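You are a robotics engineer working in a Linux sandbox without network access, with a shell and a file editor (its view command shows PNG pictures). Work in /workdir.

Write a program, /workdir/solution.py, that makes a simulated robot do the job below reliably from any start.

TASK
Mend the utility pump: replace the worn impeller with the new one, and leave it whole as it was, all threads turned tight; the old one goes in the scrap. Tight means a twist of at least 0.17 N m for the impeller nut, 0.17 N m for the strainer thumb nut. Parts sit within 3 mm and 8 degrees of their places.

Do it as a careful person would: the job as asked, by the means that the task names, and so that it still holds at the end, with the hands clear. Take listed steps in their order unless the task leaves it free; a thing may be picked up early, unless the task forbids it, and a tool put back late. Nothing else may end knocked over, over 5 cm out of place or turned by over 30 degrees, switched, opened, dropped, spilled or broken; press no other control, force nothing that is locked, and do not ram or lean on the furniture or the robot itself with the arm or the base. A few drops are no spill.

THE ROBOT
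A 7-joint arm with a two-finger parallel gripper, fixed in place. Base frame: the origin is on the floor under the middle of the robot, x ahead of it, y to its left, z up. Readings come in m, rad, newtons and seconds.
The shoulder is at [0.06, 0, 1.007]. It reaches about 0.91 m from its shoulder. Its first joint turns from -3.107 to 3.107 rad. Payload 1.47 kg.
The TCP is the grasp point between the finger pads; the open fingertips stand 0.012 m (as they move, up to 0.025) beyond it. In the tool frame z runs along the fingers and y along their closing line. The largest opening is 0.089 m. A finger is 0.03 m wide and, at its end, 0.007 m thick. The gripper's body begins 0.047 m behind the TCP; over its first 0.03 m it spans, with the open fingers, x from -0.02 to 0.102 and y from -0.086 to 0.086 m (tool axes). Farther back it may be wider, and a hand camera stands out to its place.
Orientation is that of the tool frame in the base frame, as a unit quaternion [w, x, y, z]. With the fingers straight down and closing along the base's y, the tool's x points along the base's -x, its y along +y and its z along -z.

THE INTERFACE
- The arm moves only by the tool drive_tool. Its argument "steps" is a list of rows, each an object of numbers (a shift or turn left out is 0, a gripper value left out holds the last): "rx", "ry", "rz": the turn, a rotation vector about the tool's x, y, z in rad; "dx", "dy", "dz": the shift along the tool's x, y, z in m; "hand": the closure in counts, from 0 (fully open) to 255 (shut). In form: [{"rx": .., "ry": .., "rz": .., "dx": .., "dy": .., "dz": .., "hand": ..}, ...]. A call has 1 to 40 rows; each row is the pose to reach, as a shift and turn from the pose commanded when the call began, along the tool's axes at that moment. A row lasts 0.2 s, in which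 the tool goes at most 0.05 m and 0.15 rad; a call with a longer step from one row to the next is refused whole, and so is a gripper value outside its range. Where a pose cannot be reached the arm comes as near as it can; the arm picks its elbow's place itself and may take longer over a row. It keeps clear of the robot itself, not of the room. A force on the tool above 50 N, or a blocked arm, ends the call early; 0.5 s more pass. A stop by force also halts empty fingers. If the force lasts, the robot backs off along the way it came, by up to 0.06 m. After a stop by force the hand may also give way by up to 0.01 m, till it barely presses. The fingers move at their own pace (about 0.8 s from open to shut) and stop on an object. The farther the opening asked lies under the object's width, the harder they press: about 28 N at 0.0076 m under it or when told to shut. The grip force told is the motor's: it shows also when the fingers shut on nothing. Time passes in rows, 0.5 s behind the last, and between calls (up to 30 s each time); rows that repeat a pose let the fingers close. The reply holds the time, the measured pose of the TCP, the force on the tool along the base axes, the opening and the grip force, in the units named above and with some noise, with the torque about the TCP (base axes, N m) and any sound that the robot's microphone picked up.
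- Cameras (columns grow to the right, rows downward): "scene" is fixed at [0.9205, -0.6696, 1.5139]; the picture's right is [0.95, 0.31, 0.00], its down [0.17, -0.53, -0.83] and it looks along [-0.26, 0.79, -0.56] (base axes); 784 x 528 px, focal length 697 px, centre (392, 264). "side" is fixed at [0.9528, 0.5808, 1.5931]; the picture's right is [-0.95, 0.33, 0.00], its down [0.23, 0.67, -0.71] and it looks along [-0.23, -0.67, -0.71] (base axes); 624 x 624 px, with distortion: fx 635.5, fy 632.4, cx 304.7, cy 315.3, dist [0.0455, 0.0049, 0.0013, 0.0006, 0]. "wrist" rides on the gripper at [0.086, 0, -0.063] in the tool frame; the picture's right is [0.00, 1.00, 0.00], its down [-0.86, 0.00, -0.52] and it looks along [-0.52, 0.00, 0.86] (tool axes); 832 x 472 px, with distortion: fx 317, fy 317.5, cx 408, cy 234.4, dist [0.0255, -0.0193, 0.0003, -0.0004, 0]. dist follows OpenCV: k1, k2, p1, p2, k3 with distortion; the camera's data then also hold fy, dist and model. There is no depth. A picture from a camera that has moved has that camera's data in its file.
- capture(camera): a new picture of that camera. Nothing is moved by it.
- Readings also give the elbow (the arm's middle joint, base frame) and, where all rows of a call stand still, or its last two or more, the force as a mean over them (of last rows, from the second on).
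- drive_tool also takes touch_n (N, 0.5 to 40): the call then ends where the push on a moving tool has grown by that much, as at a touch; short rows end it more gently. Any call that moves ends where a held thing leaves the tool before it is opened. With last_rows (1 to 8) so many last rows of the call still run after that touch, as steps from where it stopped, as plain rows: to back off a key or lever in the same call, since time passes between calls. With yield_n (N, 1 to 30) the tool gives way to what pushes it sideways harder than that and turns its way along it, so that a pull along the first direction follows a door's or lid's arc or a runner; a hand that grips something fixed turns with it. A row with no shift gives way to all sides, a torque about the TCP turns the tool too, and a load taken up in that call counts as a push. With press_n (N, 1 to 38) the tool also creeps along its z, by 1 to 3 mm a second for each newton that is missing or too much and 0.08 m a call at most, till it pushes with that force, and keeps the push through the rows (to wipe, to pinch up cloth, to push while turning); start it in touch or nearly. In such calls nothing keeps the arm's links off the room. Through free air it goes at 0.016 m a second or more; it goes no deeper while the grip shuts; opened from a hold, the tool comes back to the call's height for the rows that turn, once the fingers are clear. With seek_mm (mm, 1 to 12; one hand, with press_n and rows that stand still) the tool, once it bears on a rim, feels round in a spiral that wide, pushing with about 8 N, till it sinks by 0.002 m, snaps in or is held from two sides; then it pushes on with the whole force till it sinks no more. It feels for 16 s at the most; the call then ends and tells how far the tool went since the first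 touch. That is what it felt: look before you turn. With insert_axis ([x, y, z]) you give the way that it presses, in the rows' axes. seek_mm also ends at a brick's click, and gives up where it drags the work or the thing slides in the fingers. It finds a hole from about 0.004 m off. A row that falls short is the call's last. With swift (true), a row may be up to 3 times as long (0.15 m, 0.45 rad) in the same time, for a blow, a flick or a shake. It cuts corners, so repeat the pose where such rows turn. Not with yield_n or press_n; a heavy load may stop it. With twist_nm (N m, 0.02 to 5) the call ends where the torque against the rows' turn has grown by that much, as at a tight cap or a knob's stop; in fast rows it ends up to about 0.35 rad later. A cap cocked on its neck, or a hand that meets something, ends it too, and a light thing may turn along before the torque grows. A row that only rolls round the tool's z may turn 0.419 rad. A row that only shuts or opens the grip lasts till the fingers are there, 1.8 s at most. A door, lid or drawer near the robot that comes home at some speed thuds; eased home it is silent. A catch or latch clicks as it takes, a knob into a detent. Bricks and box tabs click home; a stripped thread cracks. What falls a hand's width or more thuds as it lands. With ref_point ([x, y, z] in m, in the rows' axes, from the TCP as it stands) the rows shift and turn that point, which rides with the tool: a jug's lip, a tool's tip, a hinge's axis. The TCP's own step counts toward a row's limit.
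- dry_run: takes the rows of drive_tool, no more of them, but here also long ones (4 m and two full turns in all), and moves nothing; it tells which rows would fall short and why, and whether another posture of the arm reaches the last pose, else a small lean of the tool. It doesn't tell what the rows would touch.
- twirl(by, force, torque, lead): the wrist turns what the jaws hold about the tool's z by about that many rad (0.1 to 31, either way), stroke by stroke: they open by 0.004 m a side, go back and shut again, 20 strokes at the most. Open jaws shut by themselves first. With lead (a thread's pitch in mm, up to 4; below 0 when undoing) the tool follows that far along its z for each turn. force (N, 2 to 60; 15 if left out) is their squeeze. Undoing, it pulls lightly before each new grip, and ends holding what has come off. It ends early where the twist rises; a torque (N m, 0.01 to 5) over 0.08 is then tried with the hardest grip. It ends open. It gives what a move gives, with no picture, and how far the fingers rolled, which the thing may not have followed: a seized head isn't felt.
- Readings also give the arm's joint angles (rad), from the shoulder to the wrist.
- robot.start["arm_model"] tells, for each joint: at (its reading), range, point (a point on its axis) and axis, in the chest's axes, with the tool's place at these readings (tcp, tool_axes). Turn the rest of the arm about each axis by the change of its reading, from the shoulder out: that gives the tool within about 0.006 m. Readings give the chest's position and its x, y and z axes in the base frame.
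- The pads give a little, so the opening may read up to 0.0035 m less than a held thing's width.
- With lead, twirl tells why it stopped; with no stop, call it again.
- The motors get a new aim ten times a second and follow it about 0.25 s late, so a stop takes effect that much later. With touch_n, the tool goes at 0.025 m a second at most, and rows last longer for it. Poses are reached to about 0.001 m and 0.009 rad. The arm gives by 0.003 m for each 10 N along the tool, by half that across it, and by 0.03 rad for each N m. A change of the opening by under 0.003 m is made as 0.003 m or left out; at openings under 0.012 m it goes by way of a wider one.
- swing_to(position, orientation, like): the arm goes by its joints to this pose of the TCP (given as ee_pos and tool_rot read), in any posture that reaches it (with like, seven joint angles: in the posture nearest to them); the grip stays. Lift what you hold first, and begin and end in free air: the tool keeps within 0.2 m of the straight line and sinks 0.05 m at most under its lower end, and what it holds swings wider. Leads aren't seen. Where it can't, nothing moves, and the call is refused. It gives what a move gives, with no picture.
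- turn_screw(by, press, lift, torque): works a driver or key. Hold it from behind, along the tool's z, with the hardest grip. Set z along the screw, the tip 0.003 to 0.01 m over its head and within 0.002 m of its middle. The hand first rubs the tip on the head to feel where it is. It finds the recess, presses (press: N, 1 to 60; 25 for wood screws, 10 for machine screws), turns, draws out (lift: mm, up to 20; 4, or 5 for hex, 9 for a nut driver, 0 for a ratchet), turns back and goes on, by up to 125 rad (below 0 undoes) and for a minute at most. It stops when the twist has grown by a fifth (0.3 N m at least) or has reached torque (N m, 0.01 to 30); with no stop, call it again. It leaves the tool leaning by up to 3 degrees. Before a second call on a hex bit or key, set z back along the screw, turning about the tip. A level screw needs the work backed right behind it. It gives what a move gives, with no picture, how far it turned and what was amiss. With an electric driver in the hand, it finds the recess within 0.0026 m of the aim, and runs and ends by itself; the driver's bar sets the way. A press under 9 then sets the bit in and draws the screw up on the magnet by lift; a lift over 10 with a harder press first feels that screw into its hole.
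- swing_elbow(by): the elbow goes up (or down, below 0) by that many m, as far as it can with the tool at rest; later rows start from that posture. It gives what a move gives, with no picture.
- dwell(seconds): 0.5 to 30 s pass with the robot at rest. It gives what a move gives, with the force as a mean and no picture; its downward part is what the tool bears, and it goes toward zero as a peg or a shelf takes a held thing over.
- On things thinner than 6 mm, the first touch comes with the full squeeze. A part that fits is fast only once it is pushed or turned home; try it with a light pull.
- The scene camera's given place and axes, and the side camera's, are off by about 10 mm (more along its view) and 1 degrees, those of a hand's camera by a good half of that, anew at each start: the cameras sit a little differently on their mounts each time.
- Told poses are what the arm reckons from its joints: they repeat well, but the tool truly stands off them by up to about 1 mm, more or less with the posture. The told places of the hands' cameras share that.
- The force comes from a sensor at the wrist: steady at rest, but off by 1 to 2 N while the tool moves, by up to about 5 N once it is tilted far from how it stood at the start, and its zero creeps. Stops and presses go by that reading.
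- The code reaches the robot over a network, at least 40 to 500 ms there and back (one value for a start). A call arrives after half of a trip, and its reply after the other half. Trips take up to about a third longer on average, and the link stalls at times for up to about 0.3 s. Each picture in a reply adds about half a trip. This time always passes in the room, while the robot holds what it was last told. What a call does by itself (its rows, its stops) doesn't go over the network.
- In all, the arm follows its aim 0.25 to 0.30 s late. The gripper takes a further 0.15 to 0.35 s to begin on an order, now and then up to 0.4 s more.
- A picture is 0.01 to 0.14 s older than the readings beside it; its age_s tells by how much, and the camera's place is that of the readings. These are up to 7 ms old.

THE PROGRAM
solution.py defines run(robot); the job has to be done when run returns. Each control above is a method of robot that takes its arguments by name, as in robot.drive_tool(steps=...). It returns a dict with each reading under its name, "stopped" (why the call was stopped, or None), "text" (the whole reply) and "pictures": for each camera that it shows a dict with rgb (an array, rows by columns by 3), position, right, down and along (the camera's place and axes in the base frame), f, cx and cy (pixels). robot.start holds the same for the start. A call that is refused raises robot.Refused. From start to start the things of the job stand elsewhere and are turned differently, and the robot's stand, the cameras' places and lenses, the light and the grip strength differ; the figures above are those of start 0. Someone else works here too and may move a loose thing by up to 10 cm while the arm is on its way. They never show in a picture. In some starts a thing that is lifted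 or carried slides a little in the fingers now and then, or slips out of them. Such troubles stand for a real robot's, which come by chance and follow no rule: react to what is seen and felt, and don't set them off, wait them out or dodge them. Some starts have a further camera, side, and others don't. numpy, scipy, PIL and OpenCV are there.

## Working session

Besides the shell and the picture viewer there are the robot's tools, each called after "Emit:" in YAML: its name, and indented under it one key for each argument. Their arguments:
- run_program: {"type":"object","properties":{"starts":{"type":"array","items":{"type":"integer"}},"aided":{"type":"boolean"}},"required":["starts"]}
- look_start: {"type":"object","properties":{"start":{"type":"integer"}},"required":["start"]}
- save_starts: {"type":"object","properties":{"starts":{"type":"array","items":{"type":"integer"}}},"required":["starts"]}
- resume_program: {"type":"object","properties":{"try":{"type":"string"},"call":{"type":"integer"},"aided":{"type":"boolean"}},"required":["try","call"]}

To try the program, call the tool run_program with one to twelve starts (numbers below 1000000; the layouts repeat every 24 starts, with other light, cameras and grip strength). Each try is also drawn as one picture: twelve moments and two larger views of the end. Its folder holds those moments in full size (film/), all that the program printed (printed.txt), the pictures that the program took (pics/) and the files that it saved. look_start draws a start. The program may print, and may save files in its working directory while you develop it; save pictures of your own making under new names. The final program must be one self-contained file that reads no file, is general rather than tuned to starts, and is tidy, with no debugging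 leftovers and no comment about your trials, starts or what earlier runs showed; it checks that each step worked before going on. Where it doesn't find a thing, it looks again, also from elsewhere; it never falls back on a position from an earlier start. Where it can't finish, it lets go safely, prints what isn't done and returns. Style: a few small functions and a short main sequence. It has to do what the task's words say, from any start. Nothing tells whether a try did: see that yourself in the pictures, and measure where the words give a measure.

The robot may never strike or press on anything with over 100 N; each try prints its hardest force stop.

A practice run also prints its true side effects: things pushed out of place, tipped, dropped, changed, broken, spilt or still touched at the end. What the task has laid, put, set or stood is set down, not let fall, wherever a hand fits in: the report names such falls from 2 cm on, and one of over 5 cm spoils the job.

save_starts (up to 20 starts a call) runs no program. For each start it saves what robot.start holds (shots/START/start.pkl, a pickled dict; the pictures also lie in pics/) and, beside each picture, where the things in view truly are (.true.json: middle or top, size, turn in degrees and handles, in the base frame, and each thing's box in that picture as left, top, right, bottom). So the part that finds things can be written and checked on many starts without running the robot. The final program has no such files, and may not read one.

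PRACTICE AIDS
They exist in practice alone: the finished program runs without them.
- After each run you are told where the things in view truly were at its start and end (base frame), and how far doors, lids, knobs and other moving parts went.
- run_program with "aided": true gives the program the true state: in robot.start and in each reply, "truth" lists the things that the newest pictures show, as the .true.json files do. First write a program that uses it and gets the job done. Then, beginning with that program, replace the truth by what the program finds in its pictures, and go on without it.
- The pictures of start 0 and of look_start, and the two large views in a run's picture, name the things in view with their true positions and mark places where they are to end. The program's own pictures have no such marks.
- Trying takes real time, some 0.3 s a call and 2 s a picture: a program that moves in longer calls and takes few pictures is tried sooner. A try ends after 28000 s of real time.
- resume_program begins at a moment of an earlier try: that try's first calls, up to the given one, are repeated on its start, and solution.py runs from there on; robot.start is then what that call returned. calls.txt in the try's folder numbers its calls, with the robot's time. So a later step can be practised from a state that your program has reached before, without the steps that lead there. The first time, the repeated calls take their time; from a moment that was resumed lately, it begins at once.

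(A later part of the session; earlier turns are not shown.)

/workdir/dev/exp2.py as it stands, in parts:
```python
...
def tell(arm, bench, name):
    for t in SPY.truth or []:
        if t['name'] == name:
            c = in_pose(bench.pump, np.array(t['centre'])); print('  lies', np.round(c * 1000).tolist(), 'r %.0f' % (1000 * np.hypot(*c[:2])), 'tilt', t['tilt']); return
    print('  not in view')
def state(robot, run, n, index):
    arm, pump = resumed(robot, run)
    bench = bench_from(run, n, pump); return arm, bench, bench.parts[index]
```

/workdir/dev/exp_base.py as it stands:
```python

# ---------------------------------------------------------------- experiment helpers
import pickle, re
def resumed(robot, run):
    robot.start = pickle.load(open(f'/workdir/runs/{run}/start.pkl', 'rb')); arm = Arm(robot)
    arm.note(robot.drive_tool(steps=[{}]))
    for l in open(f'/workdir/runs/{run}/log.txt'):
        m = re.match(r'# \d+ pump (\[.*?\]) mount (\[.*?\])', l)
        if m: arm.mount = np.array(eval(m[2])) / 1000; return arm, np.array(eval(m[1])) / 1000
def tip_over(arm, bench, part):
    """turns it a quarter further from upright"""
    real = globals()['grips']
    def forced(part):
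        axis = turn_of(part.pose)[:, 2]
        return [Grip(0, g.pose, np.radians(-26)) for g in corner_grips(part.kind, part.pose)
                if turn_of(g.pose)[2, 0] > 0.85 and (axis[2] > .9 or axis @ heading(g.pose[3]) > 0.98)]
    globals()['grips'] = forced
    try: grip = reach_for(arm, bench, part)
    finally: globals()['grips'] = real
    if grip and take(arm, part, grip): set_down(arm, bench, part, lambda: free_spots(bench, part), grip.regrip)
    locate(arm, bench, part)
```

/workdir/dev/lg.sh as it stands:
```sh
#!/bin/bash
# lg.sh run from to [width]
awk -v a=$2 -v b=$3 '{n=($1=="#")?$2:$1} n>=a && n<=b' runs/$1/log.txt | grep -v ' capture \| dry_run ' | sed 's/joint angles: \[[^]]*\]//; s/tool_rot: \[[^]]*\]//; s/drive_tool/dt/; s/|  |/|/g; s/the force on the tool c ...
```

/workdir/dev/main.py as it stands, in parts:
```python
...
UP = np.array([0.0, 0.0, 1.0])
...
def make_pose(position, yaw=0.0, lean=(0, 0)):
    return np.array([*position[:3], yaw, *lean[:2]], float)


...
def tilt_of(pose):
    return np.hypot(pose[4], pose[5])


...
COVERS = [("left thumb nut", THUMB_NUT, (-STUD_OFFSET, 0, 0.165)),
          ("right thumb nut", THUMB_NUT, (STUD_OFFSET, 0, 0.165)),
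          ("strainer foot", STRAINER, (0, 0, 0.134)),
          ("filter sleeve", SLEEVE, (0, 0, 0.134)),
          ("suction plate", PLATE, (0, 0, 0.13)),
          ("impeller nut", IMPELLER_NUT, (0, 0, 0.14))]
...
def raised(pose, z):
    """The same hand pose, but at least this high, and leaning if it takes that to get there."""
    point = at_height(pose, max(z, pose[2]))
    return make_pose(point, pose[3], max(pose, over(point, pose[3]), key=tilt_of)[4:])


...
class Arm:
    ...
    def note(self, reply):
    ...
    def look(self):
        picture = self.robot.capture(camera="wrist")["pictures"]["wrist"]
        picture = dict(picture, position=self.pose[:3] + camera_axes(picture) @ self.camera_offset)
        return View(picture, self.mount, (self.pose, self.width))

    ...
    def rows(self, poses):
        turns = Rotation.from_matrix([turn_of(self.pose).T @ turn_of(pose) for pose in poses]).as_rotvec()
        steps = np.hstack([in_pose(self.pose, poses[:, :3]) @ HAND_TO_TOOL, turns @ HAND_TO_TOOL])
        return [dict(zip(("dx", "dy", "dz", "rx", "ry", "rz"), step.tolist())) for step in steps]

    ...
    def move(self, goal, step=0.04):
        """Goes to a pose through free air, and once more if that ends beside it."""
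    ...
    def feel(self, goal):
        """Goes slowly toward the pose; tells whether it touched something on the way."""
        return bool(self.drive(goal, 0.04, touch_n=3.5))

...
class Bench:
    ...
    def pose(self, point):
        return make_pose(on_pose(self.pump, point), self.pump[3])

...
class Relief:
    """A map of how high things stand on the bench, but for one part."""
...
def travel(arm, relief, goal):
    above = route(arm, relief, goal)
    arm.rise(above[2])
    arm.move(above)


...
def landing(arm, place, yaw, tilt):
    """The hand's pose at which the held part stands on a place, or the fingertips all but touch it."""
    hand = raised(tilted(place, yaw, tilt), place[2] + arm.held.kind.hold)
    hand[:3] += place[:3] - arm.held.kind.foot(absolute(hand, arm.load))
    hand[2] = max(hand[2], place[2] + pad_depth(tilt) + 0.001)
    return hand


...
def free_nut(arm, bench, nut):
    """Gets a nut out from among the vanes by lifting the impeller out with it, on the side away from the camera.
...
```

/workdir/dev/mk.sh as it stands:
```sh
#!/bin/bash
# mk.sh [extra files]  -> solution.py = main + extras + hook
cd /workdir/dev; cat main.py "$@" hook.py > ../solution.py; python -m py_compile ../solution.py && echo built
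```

```bash
cd /workdir; dev/lg.sh 027_start27 13 36 200 | grep -v "look_at"; grep -c . runs/027_start27/log.txt; ls runs/027_start27/film
```

```text
# 13 vanes [579.9, 376.3, 867.6] y0 t90@-30 true-est [1.0, 2.2, -0.6] tilt 88
# 14 choose worn impeller cost 0.00 crowd 0.11 [559.0, 389.0, 895.5] y150 t0@-90 regrip None
15 dt [worn impeller] set_fingers<reach_for<free_nut<handle  :: t: 838.2 | [0.5587, 0.3881, 0.9701] | force: [0.2, -0.3, -0.1] |  width: 0.0385 | force: 0.0 | 
16 dt [worn impeller] move<travel<reach_for  :: t: 839.2 | [0.5592, 0.3889, 0.9651] | force: [0.6, -0.3, -0.1] |  width: 0.0385 | force: 0.1 | 
17 dt [worn impeller] feel<reach_for<free_nut  :: t: 842.6 | [0.5588, 0.3884, 0.8955] | force: [0.5, -0.1, -0.1] |  width: 0.0385 | force: 0.1 | 
18 dt [worn impeller] set_fingers<take<free_nut<handle  :: t: 843.8 | [0.5588, 0.3885, 0.8956] | force: [0.7, 0.0, -0.1] |  width: 0.0211 | force: 25.8 | 
# 19 choose worn impeller cost 0.00 crowd 0.00 [456.8, 147.3, 791.8] y45 t60@-135 regrip None
20 dt [worn impeller] move<rise<travel<tip_out  :: t: 845.6 | [0.5585, 0.3891, 0.9742] | force: [0.5, -0.7, -1.4] |  width: 0.0211 | force: 26.0 | 
21 dt [worn impeller] move<travel<tip_out  :: t: 849.2 | [0.4576, 0.1466, 0.9731] | force: [0.5, -0.4, -1.3] |  width: 0.0211 | force: 25.7 | 
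22 dt [worn impeller] move<tip_out<free_nut  :: t: 851.6 | [0.4576, 0.1481, 0.8038] | force: [0.9, -0.2, -1.2] |  width: 0.0211 | force: 25.8 | 
23 dt [worn impeller] move<tip_out<free_nut  :: t: 854.1 | [0.4569, 0.1469, 0.8041] | force: [0.6, -0.4, -0.9] |  width: 0.0211 | force: 26.0 | heard: thud, thud
24 dt [worn impeller] move<tip_out<free_nut  :: t: 856.6 | [0.4565, 0.147, 0.8235] | force: [1.1, 0.1, -1.0] |  width: 0.0211 | force: 25.6 | 
# 25 choose worn impeller cost 0.00 crowd 0.00 [310.8, 330.0, 781.5] y45 t0@-90 regrip None
26 dt [worn impeller] move<rise<travel<set_down  :: t: 858.2 | [0.4567, 0.1479, 0.8465] | force: [0.4, 0.0, -0.5] |  width: 0.0211 | force: 26.2 | 
27 dt [worn impeller] move<travel<set_down<park  :: t: 860.0 | [0.3109, 0.3302, 0.8468] | force: [0.7, -0.5, -0.5] |  width: 0.0211 | force: 26.0 | 
28 dt [worn impeller] move<set_down<park<tip_out  :: t: 860.9 | [0.311, 0.3296, 0.8366] | force: [0.3, 0.0, -0.7] |  width: 0.0211 | force: 26.0 | 
29 dt [worn impeller] feel<set_down<park<tip_out  :: t: 864.1 | [0.3113, 0.3301, 0.7809] | force: [0.4, -0.7, -0.8] |  width: 0.0205 | force: 25.4 | stopped in row 2: touch
30 dt [worn impeller] set_fingers<set_down<park<tip_out  :: t: 865.3 | [0.3113, 0.33, 0.7809] | force: [0.4, -0.4, -0.6] |  width: 0.0387 | force: 0.1 | 
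31 dt [worn impeller] move<rise<set_down<park  :: t: 866.7 | [0.311, 0.3299, 0.852] | force: [0.6, -0.3, -0.6] |  width: 0.0387 | force: 0.0 | 
# 32 confirm ok at [311.3, 329.5, 739.9] y-46 t0@90 :: 0.67 [310.5, 329.2, 739.9] y-75 t0@-90 / 0.00 None true-est [-0.5, 0.8, 0.1] tilt 0
# 35 confirm NONE at [456.8, 147.3, 739.9] y-45 t0@-90 :: 0.09 [460.0, 140.6, 739.9] y-45 t0@-90 / 0.11 [450.9, 159.6, 750.6] y-45 t99@-119 true-est [71.2, 83.7, 0.1] tilt 0
36 dt [impeller nut] set_fingers<hunt<locate  :: t: 874.6 | [0.4572, 0.1477, 0.9693] | force: [0.7, 0.1, -0.8] |  width: 0.0871 | force: 0.1 | 
170
00_815s.png
01_860s.png
02_860s.png
03_907s.png
04_957s.png
05_957s.png
06_1012s.png
07_1012s.png
08_1067s.png
09_1126s.png
10_1126s.png
11_1165s.png
```

```bash
cd /workdir/dev; cat > exp3.py <<'EOF'

def tip_out(arm, bench, impeller):
    relief, nut = Relief(bench, impeller), bench.parts[len(COVERS) - 1]
    place = bench.pose((0.17, -0.17, 0)); yaw = bench.pump[3] + np.pi
    poses = [landing(arm, place + make_pose(0.002 * UP), yaw, tilt) for tilt in np.linspace(0, 1.0, 21)]
    travel(arm, relief, poses[0]); arm.move(raised(poses[0], poses[0][2] + 0.03)); arm.feel(poses[0])
    for k in range(0, 20, 4):
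        arm.note(arm.robot.drive_tool(steps=arm.rows(np.array(poses[k + 1:k + 5]))))
        arm.look(); print('tilt %.0f' % np.degrees(tilt_of(arm.pose)), end=''); tell(arm, bench, 'impeller nut')
    arm.move(raised(poses[-1], poses[-1][2] + 0.04)); arm.move(raised(poses[0], poses[0][2] + 0.2)); arm.look(); tell(arm, bench, 'impeller nut')
    raise SystemExit
def run(robot):
    arm, bench, part = state(robot, '017_start27', 145, 5)
    arm.look(); t = [t for t in SPY.truth if t['name'] == 'impeller nut'][0]
    part.pose = make_pose(np.array(t['centre']))
    try: free_nut(arm, bench, part)
    except SystemExit: pass
EOF
./mk.sh exp_base.py exp2.py exp3.py
```

```text
built
```

Emit:
resume_program:
  try: "019_start27"
  call: 142
  aided: true

```text
start 27: the program crashed; ended at 836 s after 18 calls; force stops 1, the hardest at 58 N; side effects: su worn is still touched; picture: runs/028_start27/film.png
truly, at the start (base frame, m): new impeller middle [0.457, 0.277, 0.753], turned 26.0 degrees; suction plate middle [0.559, 0.389, 0.881], turned -45.0 degrees; strainer foot middle [0.559, 0.389, 0.897], turned -45.0 degrees; strainer thumb nut middle [0.519, 0.429, 0.912], turned -45.0 degrees; strainer thumb nut middle [0.598, 0.349, 0.912], turned -45.0 degrees; scrap top [0.624, 0.173, 0.744], turned -109.0 degrees
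truly, at the end (base frame, m): new impeller middle [0.457, 0.277, 0.753], turned 26.0 degrees; suction plate middle [0.426, 0.574, 0.751], turned -45.0 degrees; inlet filter sleeve middle [0.389, 0.35, 0.752], turned -45.0 degrees; strainer foot middle [0.303, 0.452, 0.763], turned -45.0 degrees; impeller nut middle [0.585, 0.126, 0.779], turned -178.0 degrees; strainer thumb nut middle [0.419, 0.423, 0.747], turned 30.0 degrees; strainer thumb nut middle [0.528, 0.231, 0.747], turned -60.0 degrees; worn impeller middle [0.565, 0.15, 0.778], turned -46.0 degrees; scrap top [0.624, 0.172, 0.744], turned -109.0 degrees; scrap tray middle [0.624, 0.172, 0.752], turned -109.0 degrees; pump leaflet middle [0.817, 0.414, 0.873], turned -50.0 degrees; peg tray middle [0.958, 0.004, 0.76], turned -45.0 degrees
tilt 10  lies [204.0, -167.0, 39.0] r 263 tilt 90
tilt 23  lies [204.0, -167.0, 39.0] r 263 tilt 90
tilt 24  lies [205.0, -166.0, 39.0] r 264 tilt 89

real 28 s, cpu 1 s
Traceback (most recent call last):
  File "solution.py", line 1372, in run
    try: _run(SPY)
         ~~~~^^^^^
  File "solution.py", line 1302, in run
    try: free_nut(arm, bench, part)
         ~~~~~~~~^^^^^^^^^^^^^^^^^^
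  File "solution.py", line 1183, in free_nut
    handle(arm, bench, tip_out, impeller)
    ~~~~~~^^^^^^^^^^^^^^^^^^^^^^^^^^^^^^^
  File "solution.py", line 1204, in handle
    elif put(arm, bench, part):
         ~~~^^^^^^^^^^^^^^^^^^
  File "solution.py", line 1294, in tip_out
    arm.note(arm.robot.drive_tool(steps=arm.rows(np.array(poses[k + 1:k + 5]))))
             ~~~~~~~~~~~~~~~~~~~~^^^^^^^^^^^^^^^^^^^^^^^^^^^^^^^^^^^^^^^^^^^^^^
  File "solution.py", line 1327, in call
    r = f(**kw); s.n += 1
Refused: row 1 steps farther than a row can; nothing moved
```

Emit:
resume_program:
  try: "020_start27"
  call: 142
  aided: true

```text
start 27: the program crashed; ended at 836 s after 16 calls; force stops 1, the hardest at 50 N; side effects: su worn is still touched; picture: runs/029_start27/film.png
truly, at the start (base frame, m): new impeller middle [0.457, 0.277, 0.753], turned 26.0 degrees; suction plate middle [0.559, 0.389, 0.881], turned -45.0 degrees; strainer foot middle [0.559, 0.389, 0.897], turned -45.0 degrees; strainer thumb nut middle [0.519, 0.429, 0.912], turned -45.0 degrees; strainer thumb nut middle [0.598, 0.349, 0.912], turned -45.0 degrees; scrap top [0.624, 0.173, 0.744], turned -109.0 degrees
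truly, at the end (base frame, m): new impeller middle [0.457, 0.277, 0.753], turned 26.0 degrees; suction plate middle [0.426, 0.574, 0.751], turned -45.0 degrees; inlet filter sleeve middle [0.389, 0.35, 0.752], turned -45.0 degrees; strainer foot middle [0.303, 0.452, 0.763], turned -45.0 degrees; impeller nut middle [0.589, 0.125, 0.776], turned 136.0 degrees; strainer thumb nut middle [0.419, 0.423, 0.747], turned 30.0 degrees; strainer thumb nut middle [0.528, 0.231, 0.747], turned -60.0 degrees; worn impeller middle [0.566, 0.148, 0.779], turned 29.0 degrees; scrap top [0.624, 0.173, 0.744], turned -109.0 degrees; scrap tray middle [0.624, 0.173, 0.752], turned -109.0 degrees; pump leaflet middle [0.817, 0.414, 0.873], turned -50.0 degrees; peg tray middle [0.958, 0.004, 0.76], turned -45.0 degrees
tilt 10  lies [206.0, -165.0, 36.0] r 264 tilt 178
tilt 13  lies [208.0, -164.0, 36.0] r 265 tilt 178

real 26 s, cpu 1 s
Traceback (most recent call last):
  File "solution.py", line 1372, in run
    try: _run(SPY)
         ~~~~^^^^^
  File "solution.py", line 1302, in run
    try: free_nut(arm, bench, part)
         ~~~~~~~~^^^^^^^^^^^^^^^^^^
  File "solution.py", line 1183, in free_nut
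    handle(arm, bench, tip_out, impeller)
    ~~~~~~^^^^^^^^^^^^^^^^^^^^^^^^^^^^^^^
  File "solution.py", line 1204, in handle
    elif put(arm, bench, part):
         ~~~^^^^^^^^^^^^^^^^^^
  File "solution.py", line 1294, in tip_out
    arm.note(arm.robot.drive_tool(steps=arm.rows(np.array(poses[k + 1:k + 5]))))
             ~~~~~~~~~~~~~~~~~~~~^^^^^^^^^^^^^^^^^^^^^^^^^^^^^^^^^^^^^^^^^^^^^^
  File "solution.py", line 1327, in call
    r = f(**kw); s.n += 1
Refused: row 1 steps farther than a row can; nothing moved
```

Emit:
resume_program:
  try: "024_start27"
  call: 142
  aided: true

```text
start 27: the program crashed; ended at 838 s after 18 calls; force stops 1, the hardest at 56 N; side effects: su worn is still touched; picture: runs/030_start27/film.png
truly, at the start (base frame, m): new impeller middle [0.457, 0.277, 0.753], turned 26.0 degrees; suction plate middle [0.559, 0.389, 0.881], turned -45.0 degrees; strainer foot middle [0.559, 0.389, 0.897], turned -45.0 degrees; strainer thumb nut middle [0.519, 0.429, 0.912], turned -45.0 degrees; strainer thumb nut middle [0.598, 0.349, 0.912], turned -45.0 degrees; scrap top [0.624, 0.173, 0.744], turned -109.0 degrees
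truly, at the end (base frame, m): new impeller middle [0.457, 0.277, 0.753], turned 26.0 degrees; suction plate middle [0.426, 0.574, 0.751], turned -45.0 degrees; inlet filter sleeve middle [0.389, 0.35, 0.752], turned -45.0 degrees; strainer foot middle [0.303, 0.452, 0.763], turned -45.0 degrees; impeller nut middle [0.585, 0.126, 0.779], turned -175.0 degrees; strainer thumb nut middle [0.419, 0.423, 0.747], turned 30.0 degrees; strainer thumb nut middle [0.528, 0.231, 0.747], turned -60.0 degrees; worn impeller middle [0.565, 0.151, 0.779], turned 8.0 degrees; scrap top [0.624, 0.172, 0.744], turned -109.0 degrees; scrap tray middle [0.624, 0.172, 0.752], turned -109.0 degrees; pump leaflet middle [0.817, 0.414, 0.873], turned -50.0 degrees; peg tray middle [0.958, 0.004, 0.76], turned -45.0 degrees
tilt 10  lies [205.0, -167.0, 39.0] r 264 tilt 90
tilt 22  lies [205.0, -167.0, 39.0] r 264 tilt 90
tilt 24  lies [205.0, -166.0, 39.0] r 264 tilt 89

real 31 s, cpu 1 s
Traceback (most recent call last):
  File "solution.py", line 1372, in run
    try: _run(SPY)
         ~~~~^^^^^
  File "solution.py", line 1302, in run
    try: free_nut(arm, bench, part)
         ~~~~~~~~^^^^^^^^^^^^^^^^^^
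  File "solution.py", line 1183, in free_nut
    handle(arm, bench, tip_out, impeller)
    ~~~~~~^^^^^^^^^^^^^^^^^^^^^^^^^^^^^^^
  File "solution.py", line 1204, in handle
    elif put(arm, bench, part):
         ~~~^^^^^^^^^^^^^^^^^^
  File "solution.py", line 1294, in tip_out
    arm.note(arm.robot.drive_tool(steps=arm.rows(np.array(poses[k + 1:k + 5]))))
             ~~~~~~~~~~~~~~~~~~~~^^^^^^^^^^^^^^^^^^^^^^^^^^^^^^^^^^^^^^^^^^^^^^
  File "solution.py", line 1327, in call
    r = f(**kw); s.n += 1
Refused: row 1 steps farther than a row can; nothing moved
```

```bash
cd /workdir; ls; ls dev; wc -l dev/main.py; sed -n 1,420p dev/main.py
```

```text
__pycache__
dev
pics
runs
shots
solution.py
start0
anom.py
cal2.py
collect.py
dbg.py
e1.py
e2.py
e3.py
e4.py
e5.py
e6.py
e7.py
exp1.py
exp2.py
exp3.py
exp_base.py
geo.py
hook.py
ins.py
lg.sh
lib0.py
main.py
main_v1.py
main_v2.py
mk.sh
mounts.pkl
mounts2.pkl
rp.py
slides.py
slips.py
t_abs.py
t_cal.py
t_col.py
t_conf.py
t_corner.py
t_dim.py
t_dim2.py
t_find.py
t_guess.py
t_hand.py
t_held.py
t_hol.py
t_hol2.py
t_hol3.py
t_hunt.py
t_inv.py
t_inv2.py
t_plan.py
t_pump.py
t_side.py
tl.py
v_core.py
1238 dev/main.py
"""Mends the utility pump: strips it, scraps the worn impeller, fits the new one and builds it up again.

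Parts are found by fitting their edges to pictures from the wrist camera, which is first calibrated on the pump.
A pose is x, y, z, yaw and a lean about the base's x and y. A part's origin is the middle of its underside.
The hand's pose has its origin at the TCP, its x toward the camera and its z back along the fingers.
The pump's own frame has x to the right along its two studs, y away from the robot and z up from the bench.
"""
from collections import namedtuple
from contextlib import suppress
from dataclasses import dataclass, field
from itertools import product

import cv2
import numpy as np
from scipy.optimize import least_squares
from scipy.spatial.transform import Rotation

UP = np.array([0.0, 0.0, 1.0])
QUARTER = np.pi / 2
SHOULDER = np.array([0.06, 0.0, 1.007])
WIDE_OPEN = 0.089
FINGER_HALF_WIDTH, FINGER_LENGTH = 0.015, 0.025
WRIST_RANGE = 2.9
HAND_TILTS = np.radians(np.linspace(-35, 60, 11))   # about the closing line, camera upward; more meets the bench
TOUCH_GIVE = 0.0005         # how far a touch presses on before it stops
USUAL_BENCH_HEIGHT = 0.74   # only aims the first looks; the true height is felt
BENCH_CORNER = np.array([-0.31, -0.27])     # its front left corner in the pump's frame
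PUMP_HEIGHT, FLANGE_HEIGHT, CHART_HEIGHT = 0.181, 0.13, 0.27
LOOK_HEIGHT = 0.23
STUD_OFFSET = 0.056
THREAD_LENGTH, THREAD_PITCH = 0.006, 0.001
TIGHT = 0.25                # N m, with a margin over the 0.17 asked for
TRAY_SIZE = np.array([0.122, 0.132])
TRAY_HEIGHT, TRAY_FLOOR = 0.022, 0.004
MAP_REACH, MAP_CELL = 0.5, 0.0025
EDGE_FLOOR = 0.015          # colour gradients weaker than this are grain
FAIR_FIT, GOOD_FIT = 0.35, 0.5  # agreement needed where a part is expected, and elsewhere
ATTEMPTS = 16
VIEWPOINTS = ((0, 0, 0), (0, 0.08, 1.3), (0, 0.08, -1.3), (-0.13, 0.08, 0), (0.13, 0.08, 0), (0, 0.04, 2.6))


class Unfinished(Exception):
    """The job cannot go on."""


class Slipped(Exception):
    """The part is no longer between the fingers."""


# ---------------------------------------------------------------- geometry

def wrap(angle, period=2 * np.pi):
    return (angle + period / 2) % period - period / 2


def heading(angle):
    return np.stack([np.cos(angle), np.sin(angle), 0 * angle], -1)


def around(count):
    return np.linspace(0, 2 * np.pi, count, endpoint=False)


def at_height(point, z):
    return np.array([point[0], point[1], z])


def apart(a, b):
    """The level distance between points."""
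    return np.linalg.norm(a[..., :2] - b[..., :2], axis=-1)


def azimuth(point, centre=SHOULDER):
    return np.arctan2(point[1] - centre[1], point[0] - centre[0])


def make_pose(position, yaw=0.0, lean=(0, 0)):
    return np.array([*position[:3], yaw, *lean[:2]], float)


def turn_of(pose):
    return cv2.Rodrigues(np.array([pose[4], pose[5], 0.0]))[0] @ cv2.Rodrigues(pose[3] * UP)[0]


def tilt_of(pose):
    return np.hypot(pose[4], pose[5])


def on_pose(pose, points):
    return np.asarray(points) @ turn_of(pose).T + pose[:3]


def in_pose(pose, points):
    return (points - pose[:3]) @ turn_of(pose)


def pose_from(position, turn):
    lean = np.arccos(np.clip(turn[2, 2], -1, 1)) * heading(azimuth(turn[:, 2], UP) + QUARTER)
    return make_pose(position, azimuth(Rotation.from_rotvec(-lean).apply(turn[:, 0]), UP), lean)


def relative(frame, pose):
    return pose_from(in_pose(frame, pose[:3]), turn_of(frame).T @ turn_of(pose))


def absolute(frame, pose):
    return pose_from(on_pose(frame, pose[:3]), turn_of(frame) @ turn_of(pose))


def distance(a, b):
    """How unlike two poses are; a centimetre counts as much as 0.3 rad."""
    return np.linalg.norm((a - b) * [30, 30, 30, 1, 1, 1])


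def floor_plan(centre, reach, cell):
    """A level square grid of points around the centre."""
    steps = cell * np.arange(-round(reach / cell), round(reach / cell) + 1)
    x, y = np.meshgrid(steps, steps)
    return np.stack([x, y, 0 * x], -1) + centre[:3]


def peaks(points, scores, count, spacing):
    """The best (score, point) pairs that lie at least the spacing apart."""
    points, scores = points.reshape(-1, 3), scores.ravel()
    for _ in range(count):
        if len(scores) and np.isfinite(scores.max()):
            score, best = scores.max(), points[scores.argmax()]
            yield score, best
            far = np.linalg.norm(points - best, axis=1) > spacing
            points, scores = points[far], scores[far]


def best_first(pairs):
    return sorted(pairs, key=lambda pair: -pair[0])


def fingertip(width):
    """How far the fingertips stand beyond the TCP at this opening."""
    return np.interp(width, [0.022, 0.035, 0.05, 0.07, 0.089], [FINGER_LENGTH, 0.0245, 0.0226, 0.0187, 0.012])


def hand_points(width):
    """Points all over the hand at this opening, from boxes that are mirrored across its middle."""
    pad = width / 2
    boxes = [((-0.015, pad, -0.024), (0.015, pad + 0.007, 0.005)),              # fingertip
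             ((-0.015, pad, 0.005), (0.015, pad + 0.018, 0.03)),                # knuckle
             ((-0.008, pad, 0.03), (0.008, 0.056 + 0.35 * width, 0.06)),        # link
             ((-0.026, 0, 0.047), (0.026, 0.052, 0.12)),                        # body
             ((-0.04, 0, 0.12), (0.04, 0.04, 0.26)),                            # wrist
             ((-0.06, 0, 0.075), (-0.03, 0.018, 0.115)),                        # box on its back
             ((0.075, 0, 0.05), (0.111, 0.016, 0.095))]                         # camera
    half = np.vstack([list(product(*np.linspace(low, high, 3).T)) for low, high in boxes])
    return np.vstack([half, half * [1, -1, 1]])


# ---------------------------------------------------------------- the parts
# An edge sample is a point, a tangent, the normal of the wall that must face the camera (if any), and the range
# of the line of sight's z from which it shows.

FROM_ABOVE, FROM_BELOW = (0, 1), (-1, 0)


def ring(radius, z, x=0.0, wall=0, seen=FROM_ABOVE):
    out = heading(around(int(np.clip(4000 * radius, 24, 90))))
    return np.hstack([radius * out + [x, 0, z], np.cross(UP, out), wall * out, np.tile(seen, (len(out), 1))])


def drum(radius, low, high):
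    """The rims of a round body from either end, and the lines along it that make its outline from the side."""
    lines = [[*radius * out + z * UP, *UP, *out, -0.75, 0.75]
             for out in heading(around(36)) for z in np.linspace(low, high, 9)[1:-1]]
    return [ring(radius, high), ring(radius, low, wall=1), np.array(lines),
            ring(radius, low, seen=FROM_BELOW), ring(radius, high, wall=1, seen=FROM_BELOW)]


def nut(radius):
    """A round nut with a hole, that stands on a narrow boss."""
    return [*drum(radius, 0.0036, 0.014), ring(0.0033, 0.014, seen=(0.2, 1)), ring(0.0033, 0, seen=(-1, -0.2)),
            ring(0.007, 0, seen=FROM_BELOW), ring(0.007, 0, wall=1, seen=(0, 0.35))]


def ridge(corners, half_width, z, count, yaw=0.0):
    """Edge samples on both sides of a raised strip that runs through the corners."""
    turn = turn_of(make_pose(UP, yaw))[:, :2]
    rows = []
    for start, end in zip(corners, corners[1:]):
        along = turn @ np.subtract(end, start) / np.hypot(*np.subtract(end, start))
        for point, side in product(np.linspace(start, end, count + 2)[1:-1] @ turn.T, (-half_width, half_width)):
            rows.append([*point + z * UP + side * np.cross(UP, along), *along, 0, 0, 0, *FROM_ABOVE])
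    return np.array(rows)


def at_studs(radius, z):
    return np.vstack([ring(radius, z, x) for x in (-STUD_OFFSET, STUD_OFFSET)])


def leans(tilts):
    """Each of these tilts, toward all sides."""
    return [tilt * side[:2] for tilt in tilts for side in heading(around(1 + round(13 * abs(np.sin(tilt)) ** 0.5)))]


@dataclass(eq=False)
class Kind:
    rings: list             # edges that look the same at every yaw
    marks: list = ()        # edges that tell the yaw
    period: float = 0.0     # the turn after which the marks repeat
    hold: float = 0.0       # the TCP's height over the underside when it is gripped
    width: float = 0.0      # what the opening reads then
    squeeze: float = 0.02   # how far under that width the fingers are sent
    rests: tuple = (0,)     # the tilts at which it lies on a flat top
    slants: tuple = ()      # and those at which it may lean on something
    threaded: bool = False

    def __post_init__(self):
        self.rings, self.edges = np.vstack(self.rings), np.vstack([*self.rings, *self.marks])
        radii, heights = np.hypot(*self.edges[:, :2].T), self.edges[:, 2]
        self.radius, self.height = radii.max(), heights.max()
        self.solids = [(0, 0, 0, 0, radii[heights >= z].max(), z) for z in np.unique(heights)]
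        self.opening, self.shut = self.width + 0.018, max(self.width - self.squeeze, 0)

    def centre(self, pose):
        return on_pose(pose, self.height / 2 * UP)

    def half_height(self, tilt):
        return self.radius * abs(np.sin(tilt)) + self.height / 2 * abs(np.cos(tilt))

    def foot(self, pose):
        """The point under its centre, as low as its lowest edge."""
        return self.centre(pose) - self.half_height(tilt_of(pose)) * UP

    def resting(self, foot, yaw, lean=(0, 0)):
        return make_pose(foot[:3] - self.foot(make_pose(0 * UP, yaw, lean)), yaw, lean)


HANDLE = ridge([(0, -0.026), (0, 0.026)], 0.0069, 0.047, 12)
VANES = [ridge([(0.0065, 0.013), (0.0087, 0.0225), (0.0029, 0.034)], 0.0016, 0.014, 5, yaw) for yaw in around(6)]
BORE = [ring(0.0218, 0.022), ring(0.0218, 0.002, seen=FROM_BELOW), ring(0.0218, 0.002, wall=-1, seen=(0.5, 1))]
AS_A_NUT = dict(hold=0.026, rests=(0, QUARTER, np.pi), slants=(0.6, 2.5), threaded=True)

THUMB_NUT = Kind(nut(0.0115), width=0.0221, **AS_A_NUT)
IMPELLER_NUT = Kind(nut(0.0107), width=0.0203, **AS_A_NUT)
STRAINER = Kind([ring(0.07, 0.031)], [at_studs(0.0036, 0.031), HANDLE], np.pi,
                hold=0.058, width=0.0141, slants=(0.12, 0.25))
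SLEEVE = Kind([*drum(0.0292, 0, 0.024), *BORE],
              hold=0.026, width=0.0568, squeeze=0.005, rests=(0, QUARTER), slants=(0.3, 0.6))
PLATE = Kind([ring(0.07, 0.004), ring(0.0207, 0.022), ring(0.0158, 0.022)], [at_studs(0.0036, 0.004)], np.pi,
             hold=0.03, width=0.0387, slants=(0.12, 0.25))
IMPELLER = Kind([ring(0.036, 0.0037), ring(0.0109, 0.026), ring(0.0034, 0.026)], VANES, np.pi / 3,
                hold=0.0415, width=0.021, slants=(0.25, 0.5, 0.8))
WHOLE_PUMP = Kind([ring(0.07, 0.165)], [at_studs(0.0119, 0.179), at_studs(0.0033, 0.179)], np.pi)

# What covers the impeller, from the outside in, with each part's seat in the pump's frame.
COVERS = [("left thumb nut", THUMB_NUT, (-STUD_OFFSET, 0, 0.165)),
          ("right thumb nut", THUMB_NUT, (STUD_OFFSET, 0, 0.165)),
          ("strainer foot", STRAINER, (0, 0, 0.134)),
          ("filter sleeve", SLEEVE, (0, 0, 0.134)),
          ("suction plate", PLATE, (0, 0, 0.13)),
          ("impeller nut", IMPELLER_NUT, (0, 0, 0.14))]
IMPELLER_SEAT = (0, 0, 0.114)
FLANGE_SPOT = (0, -0.056, FLANGE_HEIGHT)

# Solids are rounded boxes (x, y, half length, half width, radius, top); a later one replaces what it covers.
PUMP_SOLIDS = [(0.3, 0.2, 0.33, 0.1, 0, CHART_HEIGHT),                              # the chart behind it
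               (0, 0, 0.085, 0.085, 0, 0.01),                                       # the cradle's board
               (0, 0, 0.078, 0.019, 0, 0.04), (0, 0, 0.019, 0.078, 0, 0.04),        # and its blocks
               (0.03, 0.08, 0, 0.02, 0.019, 0.14),                                  # the outlet
               (0, 0, 0, 0, 0.07, 0.13), (0, 0, 0, 0, 0.042, 0.114),                # the housing and its hollow
               (0, 0, 0, 0, 0.003, 0.148),                                          # the shaft
               (-STUD_OFFSET, 0, 0, 0, 0.003, 0.174), (STUD_OFFSET, 0, 0, 0, 0.003, 0.174)]
TRAY_SOLIDS = [(0, 0, *TRAY_SIZE / 2, 0, TRAY_HEIGHT), (0, 0, *TRAY_SIZE / 2 - 0.005, 0, TRAY_FLOOR)]


@dataclass(eq=False)
class Part:
    name: str
    kind: Kind
    seat: np.ndarray
    pose: np.ndarray            # where it was last seen, or left
    spot: np.ndarray = None     # the place on the bench that is kept free for it

    @property
    def seated(self):
        off = self.pose - self.seat
        return apart(off, UP) < 0.003 and abs(off[2]) < 0.01 and tilt_of(off) < 0.1


# ---------------------------------------------------------------- pictures

def camera_axes(picture):
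    return np.array([picture[axis] for axis in ("right", "down", "along")], float).T


def sample(image, pixels):
    pixels = np.asarray(pixels, np.float32)
    return cv2.remap(image, pixels[..., 0], pixels[..., 1], cv2.INTER_LINEAR)


def edge_tensor(tones):
    """Per pixel: the double-angle direction of the colour gradient, and its energy."""
    red, green, blue = cv2.split(tones)
    channels = cv2.merge([(red + 2 * green + blue) / 4, 1.5 * (red - green), 1.5 * (blue - green)])
    gx, gy = (cv2.Sobel(channels, -1, *order, scale=1 / 8) for order in ((1, 0), (0, 1)))
    xx, yy, xy = ((a * b).sum(2) for a, b in ((gx, gx), (gy, gy), (gx, gy)))
    return cv2.merge([xx - yy, 2 * xy, xx + yy])


class View:
    """A picture with its camera; mount corrects the camera's told place and axes."""

    def __init__(self, picture, mount=np.zeros(6), hand=None):
        self.picture, self.hand = picture, hand
        self.tones = cv2.GaussianBlur(np.log(picture["rgb"].astype(np.float32) + 10), (0, 0), 1.0)
        self.edges = edge_tensor(self.tones)
        self.set_mount(mount)

    def set_mount(self, mount):
        told = camera_axes(self.picture)
        self.eye = self.picture["position"] + told @ mount[:3]
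        self.axes = told @ Rotation.from_rotvec(mount[3:]).as_matrix()

    def project(self, points):
        x, y, depth = np.moveaxis((points - self.eye) @ self.axes, -1, 0)
        x, y = (np.clip(value / np.maximum(depth, 1e-3), -1.6, 1.6) for value in (x, y))
        k1, k2, p1, p2, k3 = self.picture.get("dist", np.zeros(5))
        r2 = x * x + y * y
        gain = 1 + r2 * (k1 + r2 * (k2 + r2 * k3))
        x, y = x * gain + 2 * p1 * x * y + p2 * (r2 + 2 * x * x), y * gain + 2 * p2 * x * y + p1 * (r2 + 2 * y * y)
        f = self.picture["f"]
        return np.stack([f * x + self.picture["cx"], self.picture.get("fy", f) * y + self.picture["cy"]], -1)

    def shows(self, points):
        """Which points lie in the picture and not behind a finger."""
        pixels = self.project(points)
        shown = ((pixels > 4) & (pixels < np.array(self.tones.shape[1::-1]) - 5)).all(-1)
        if self.hand:
            pose, width = self.hand
            eye, ray = in_pose(pose, self.eye), (points - self.eye) @ turn_of(pose)
            for x in (0.016, 0.0, -0.016):
                share = np.clip((x - eye[0]) / np.minimum(ray[..., 0], -1e-6), 0, 1)
                px, py, pz = np.moveaxis(eye + share[..., None] * ray, -1, 0)
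                behind, aside = fingertip(width) + 0.002 + pz, np.abs(py) - width / 2
                shown &= ~((abs(px) < 0.017) & (behind > 0) & (aside > -0.001) & (aside < 0.009 + 0.4 * behind))
        return shown

    def colour(self, name, points):
        """Which points of a grid show in this colour. Wood and greys differ only in warmth, paints also in tint."""
        red, green, blue = cv2.split(sample(self.tones, self.project(points)))
        warmth = 0.55 * (red - green) - 0.83 * (blue - green)
        tint = 0.83 * (red - green) + 0.55 * (blue - green)
        light = green - np.median(self.tones[..., 1])
        tests = {"red": tint > 0.25,
                 "teal": (tint < -0.08) & (abs(warmth) < 0.3),
                 "black": (light < 0) & (abs(warmth) < 0.35) & (abs(tint) < 0.12),
                 "steel": (light > -0.8) & (abs(warmth - 0.2) < 0.25) & (abs(tint - 0.02) < 0.07),
                 "wood": (warmth > 0.15) & (warmth < 0.85) & (abs(tint) < 0.15)}
        return (tests[name] & self.shows(points)).astype(np.float32)


# ---------------------------------------------------------------- fitting edges

def facing(view, edges, pose):
    """The edge samples that are turned to the camera at this pose: their points, pixels and normals in the picture."""
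    sight = in_pose(pose, view.eye) - edges[:, :3]
    sight /= np.linalg.norm(sight, axis=1, keepdims=True)
    walls = (edges[:, 6:9] * sight).sum(1)
    keep = np.where(edges[:, 5] == 1, abs(walls) < 0.085, walls >= 0.15 * edges[:, 6:9].any(1))
    edges = edges[keep & (edges[:, 9] < sight[:, 2]) & (sight[:, 2] <= edges[:, 10])]
    pixels = view.project(on_pose(pose, edges[:, :3]))
    tangents = view.project(on_pose(pose, edges[:, :3] + 1e-4 * edges[:, 3:6])) - pixels
    return edges[:, :3], pixels, tangents[:, ::-1] * [1, -1] / (np.linalg.norm(tangents, axis=1, keepdims=True) + 1e-9)


def alignment(view, pixels, normals):
    """The edge energy at these pixels, and how much of it lies along the normals (below 0: across them)."""
    cos2, sin2, energy = cv2.split(sample(view.edges, pixels))
    nx, ny = normals[..., 0], normals[..., 1]
    return energy, cos2 * (nx * nx - ny * ny) + sin2 * 2 * nx * ny


def match(view, edges, pose, span):
    """For each sample that shows, the nearest clear edge within span pixels: points, pixels, normals and weights."""
    points, pixels, normals = facing(view, edges, pose)
    if not len(points):
        return points, pixels, normals, np.zeros(0)
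    offsets = np.arange(-span - 0.5, span + 0.6, 0.5)
    energy, aligned = alignment(view, pixels[:, None] + offsets[:, None] * normals[:, None], normals[:, None])
    clarity = np.maximum(aligned / (energy + EDGE_FLOOR ** 2), 0)[:, 1:-1]
    size = np.sqrt(np.maximum(energy + aligned, 0))
    before, here, after = size[:, :-2], size[:, 1:-1], size[:, 2:]
    merit = ((here > before) & (here >= after)) * np.sqrt(here) * clarity * np.exp(-(offsets[1:-1] / span) ** 2)
    best = np.arange(len(points)), merit.argmax(1)
    shift = offsets[1:-1][best[1]] + 0.25 * (after - before)[best] / np.maximum((2 * here - before - after)[best], 1e-9)
    found = points, pixels + np.clip(shift, -span, span)[:, None] * normals, normals, (merit[best] > 0) * clarity[best]
    shown = view.shows(on_pose(pose, points))
    return [values[shown] for values in found]


def misfit(view, pose, matches):
    points, pixels, normals, weights = matches
    return weights * ((view.project(on_pose(pose, points)) - pixels) * normals).sum(1)


def misfits(views, pose, matches):
    return np.concatenate([misfit(view, pose, found) for view, found in zip(views, matches)])


def agreement(views, edges, pose):
    """The share of the visible edges that the pictures bear out. It is low if those all run the same way."""
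    borne = wanted = 0.0
    for view in views:
        _, _, normals, weights = found = match(view, edges, pose, 2)
        weights = weights * np.exp(-(misfit(view, pose, found) / np.maximum(weights, 1e-6) / 1.5) ** 2)
        spread, full = (abs(np.linalg.det(share * normals.T @ normals)) for share in (weights, 1))
        borne += len(weights) * np.sqrt(spread / max(full, 1))
        wanted += max(len(weights), 0.45 * len(facing(view, edges, pose)[0]), 1)
    return borne / wanted


def settle(residuals, start):
    """Robust least squares; the numbers are scaled so that 1 is a likely size for each."""
```

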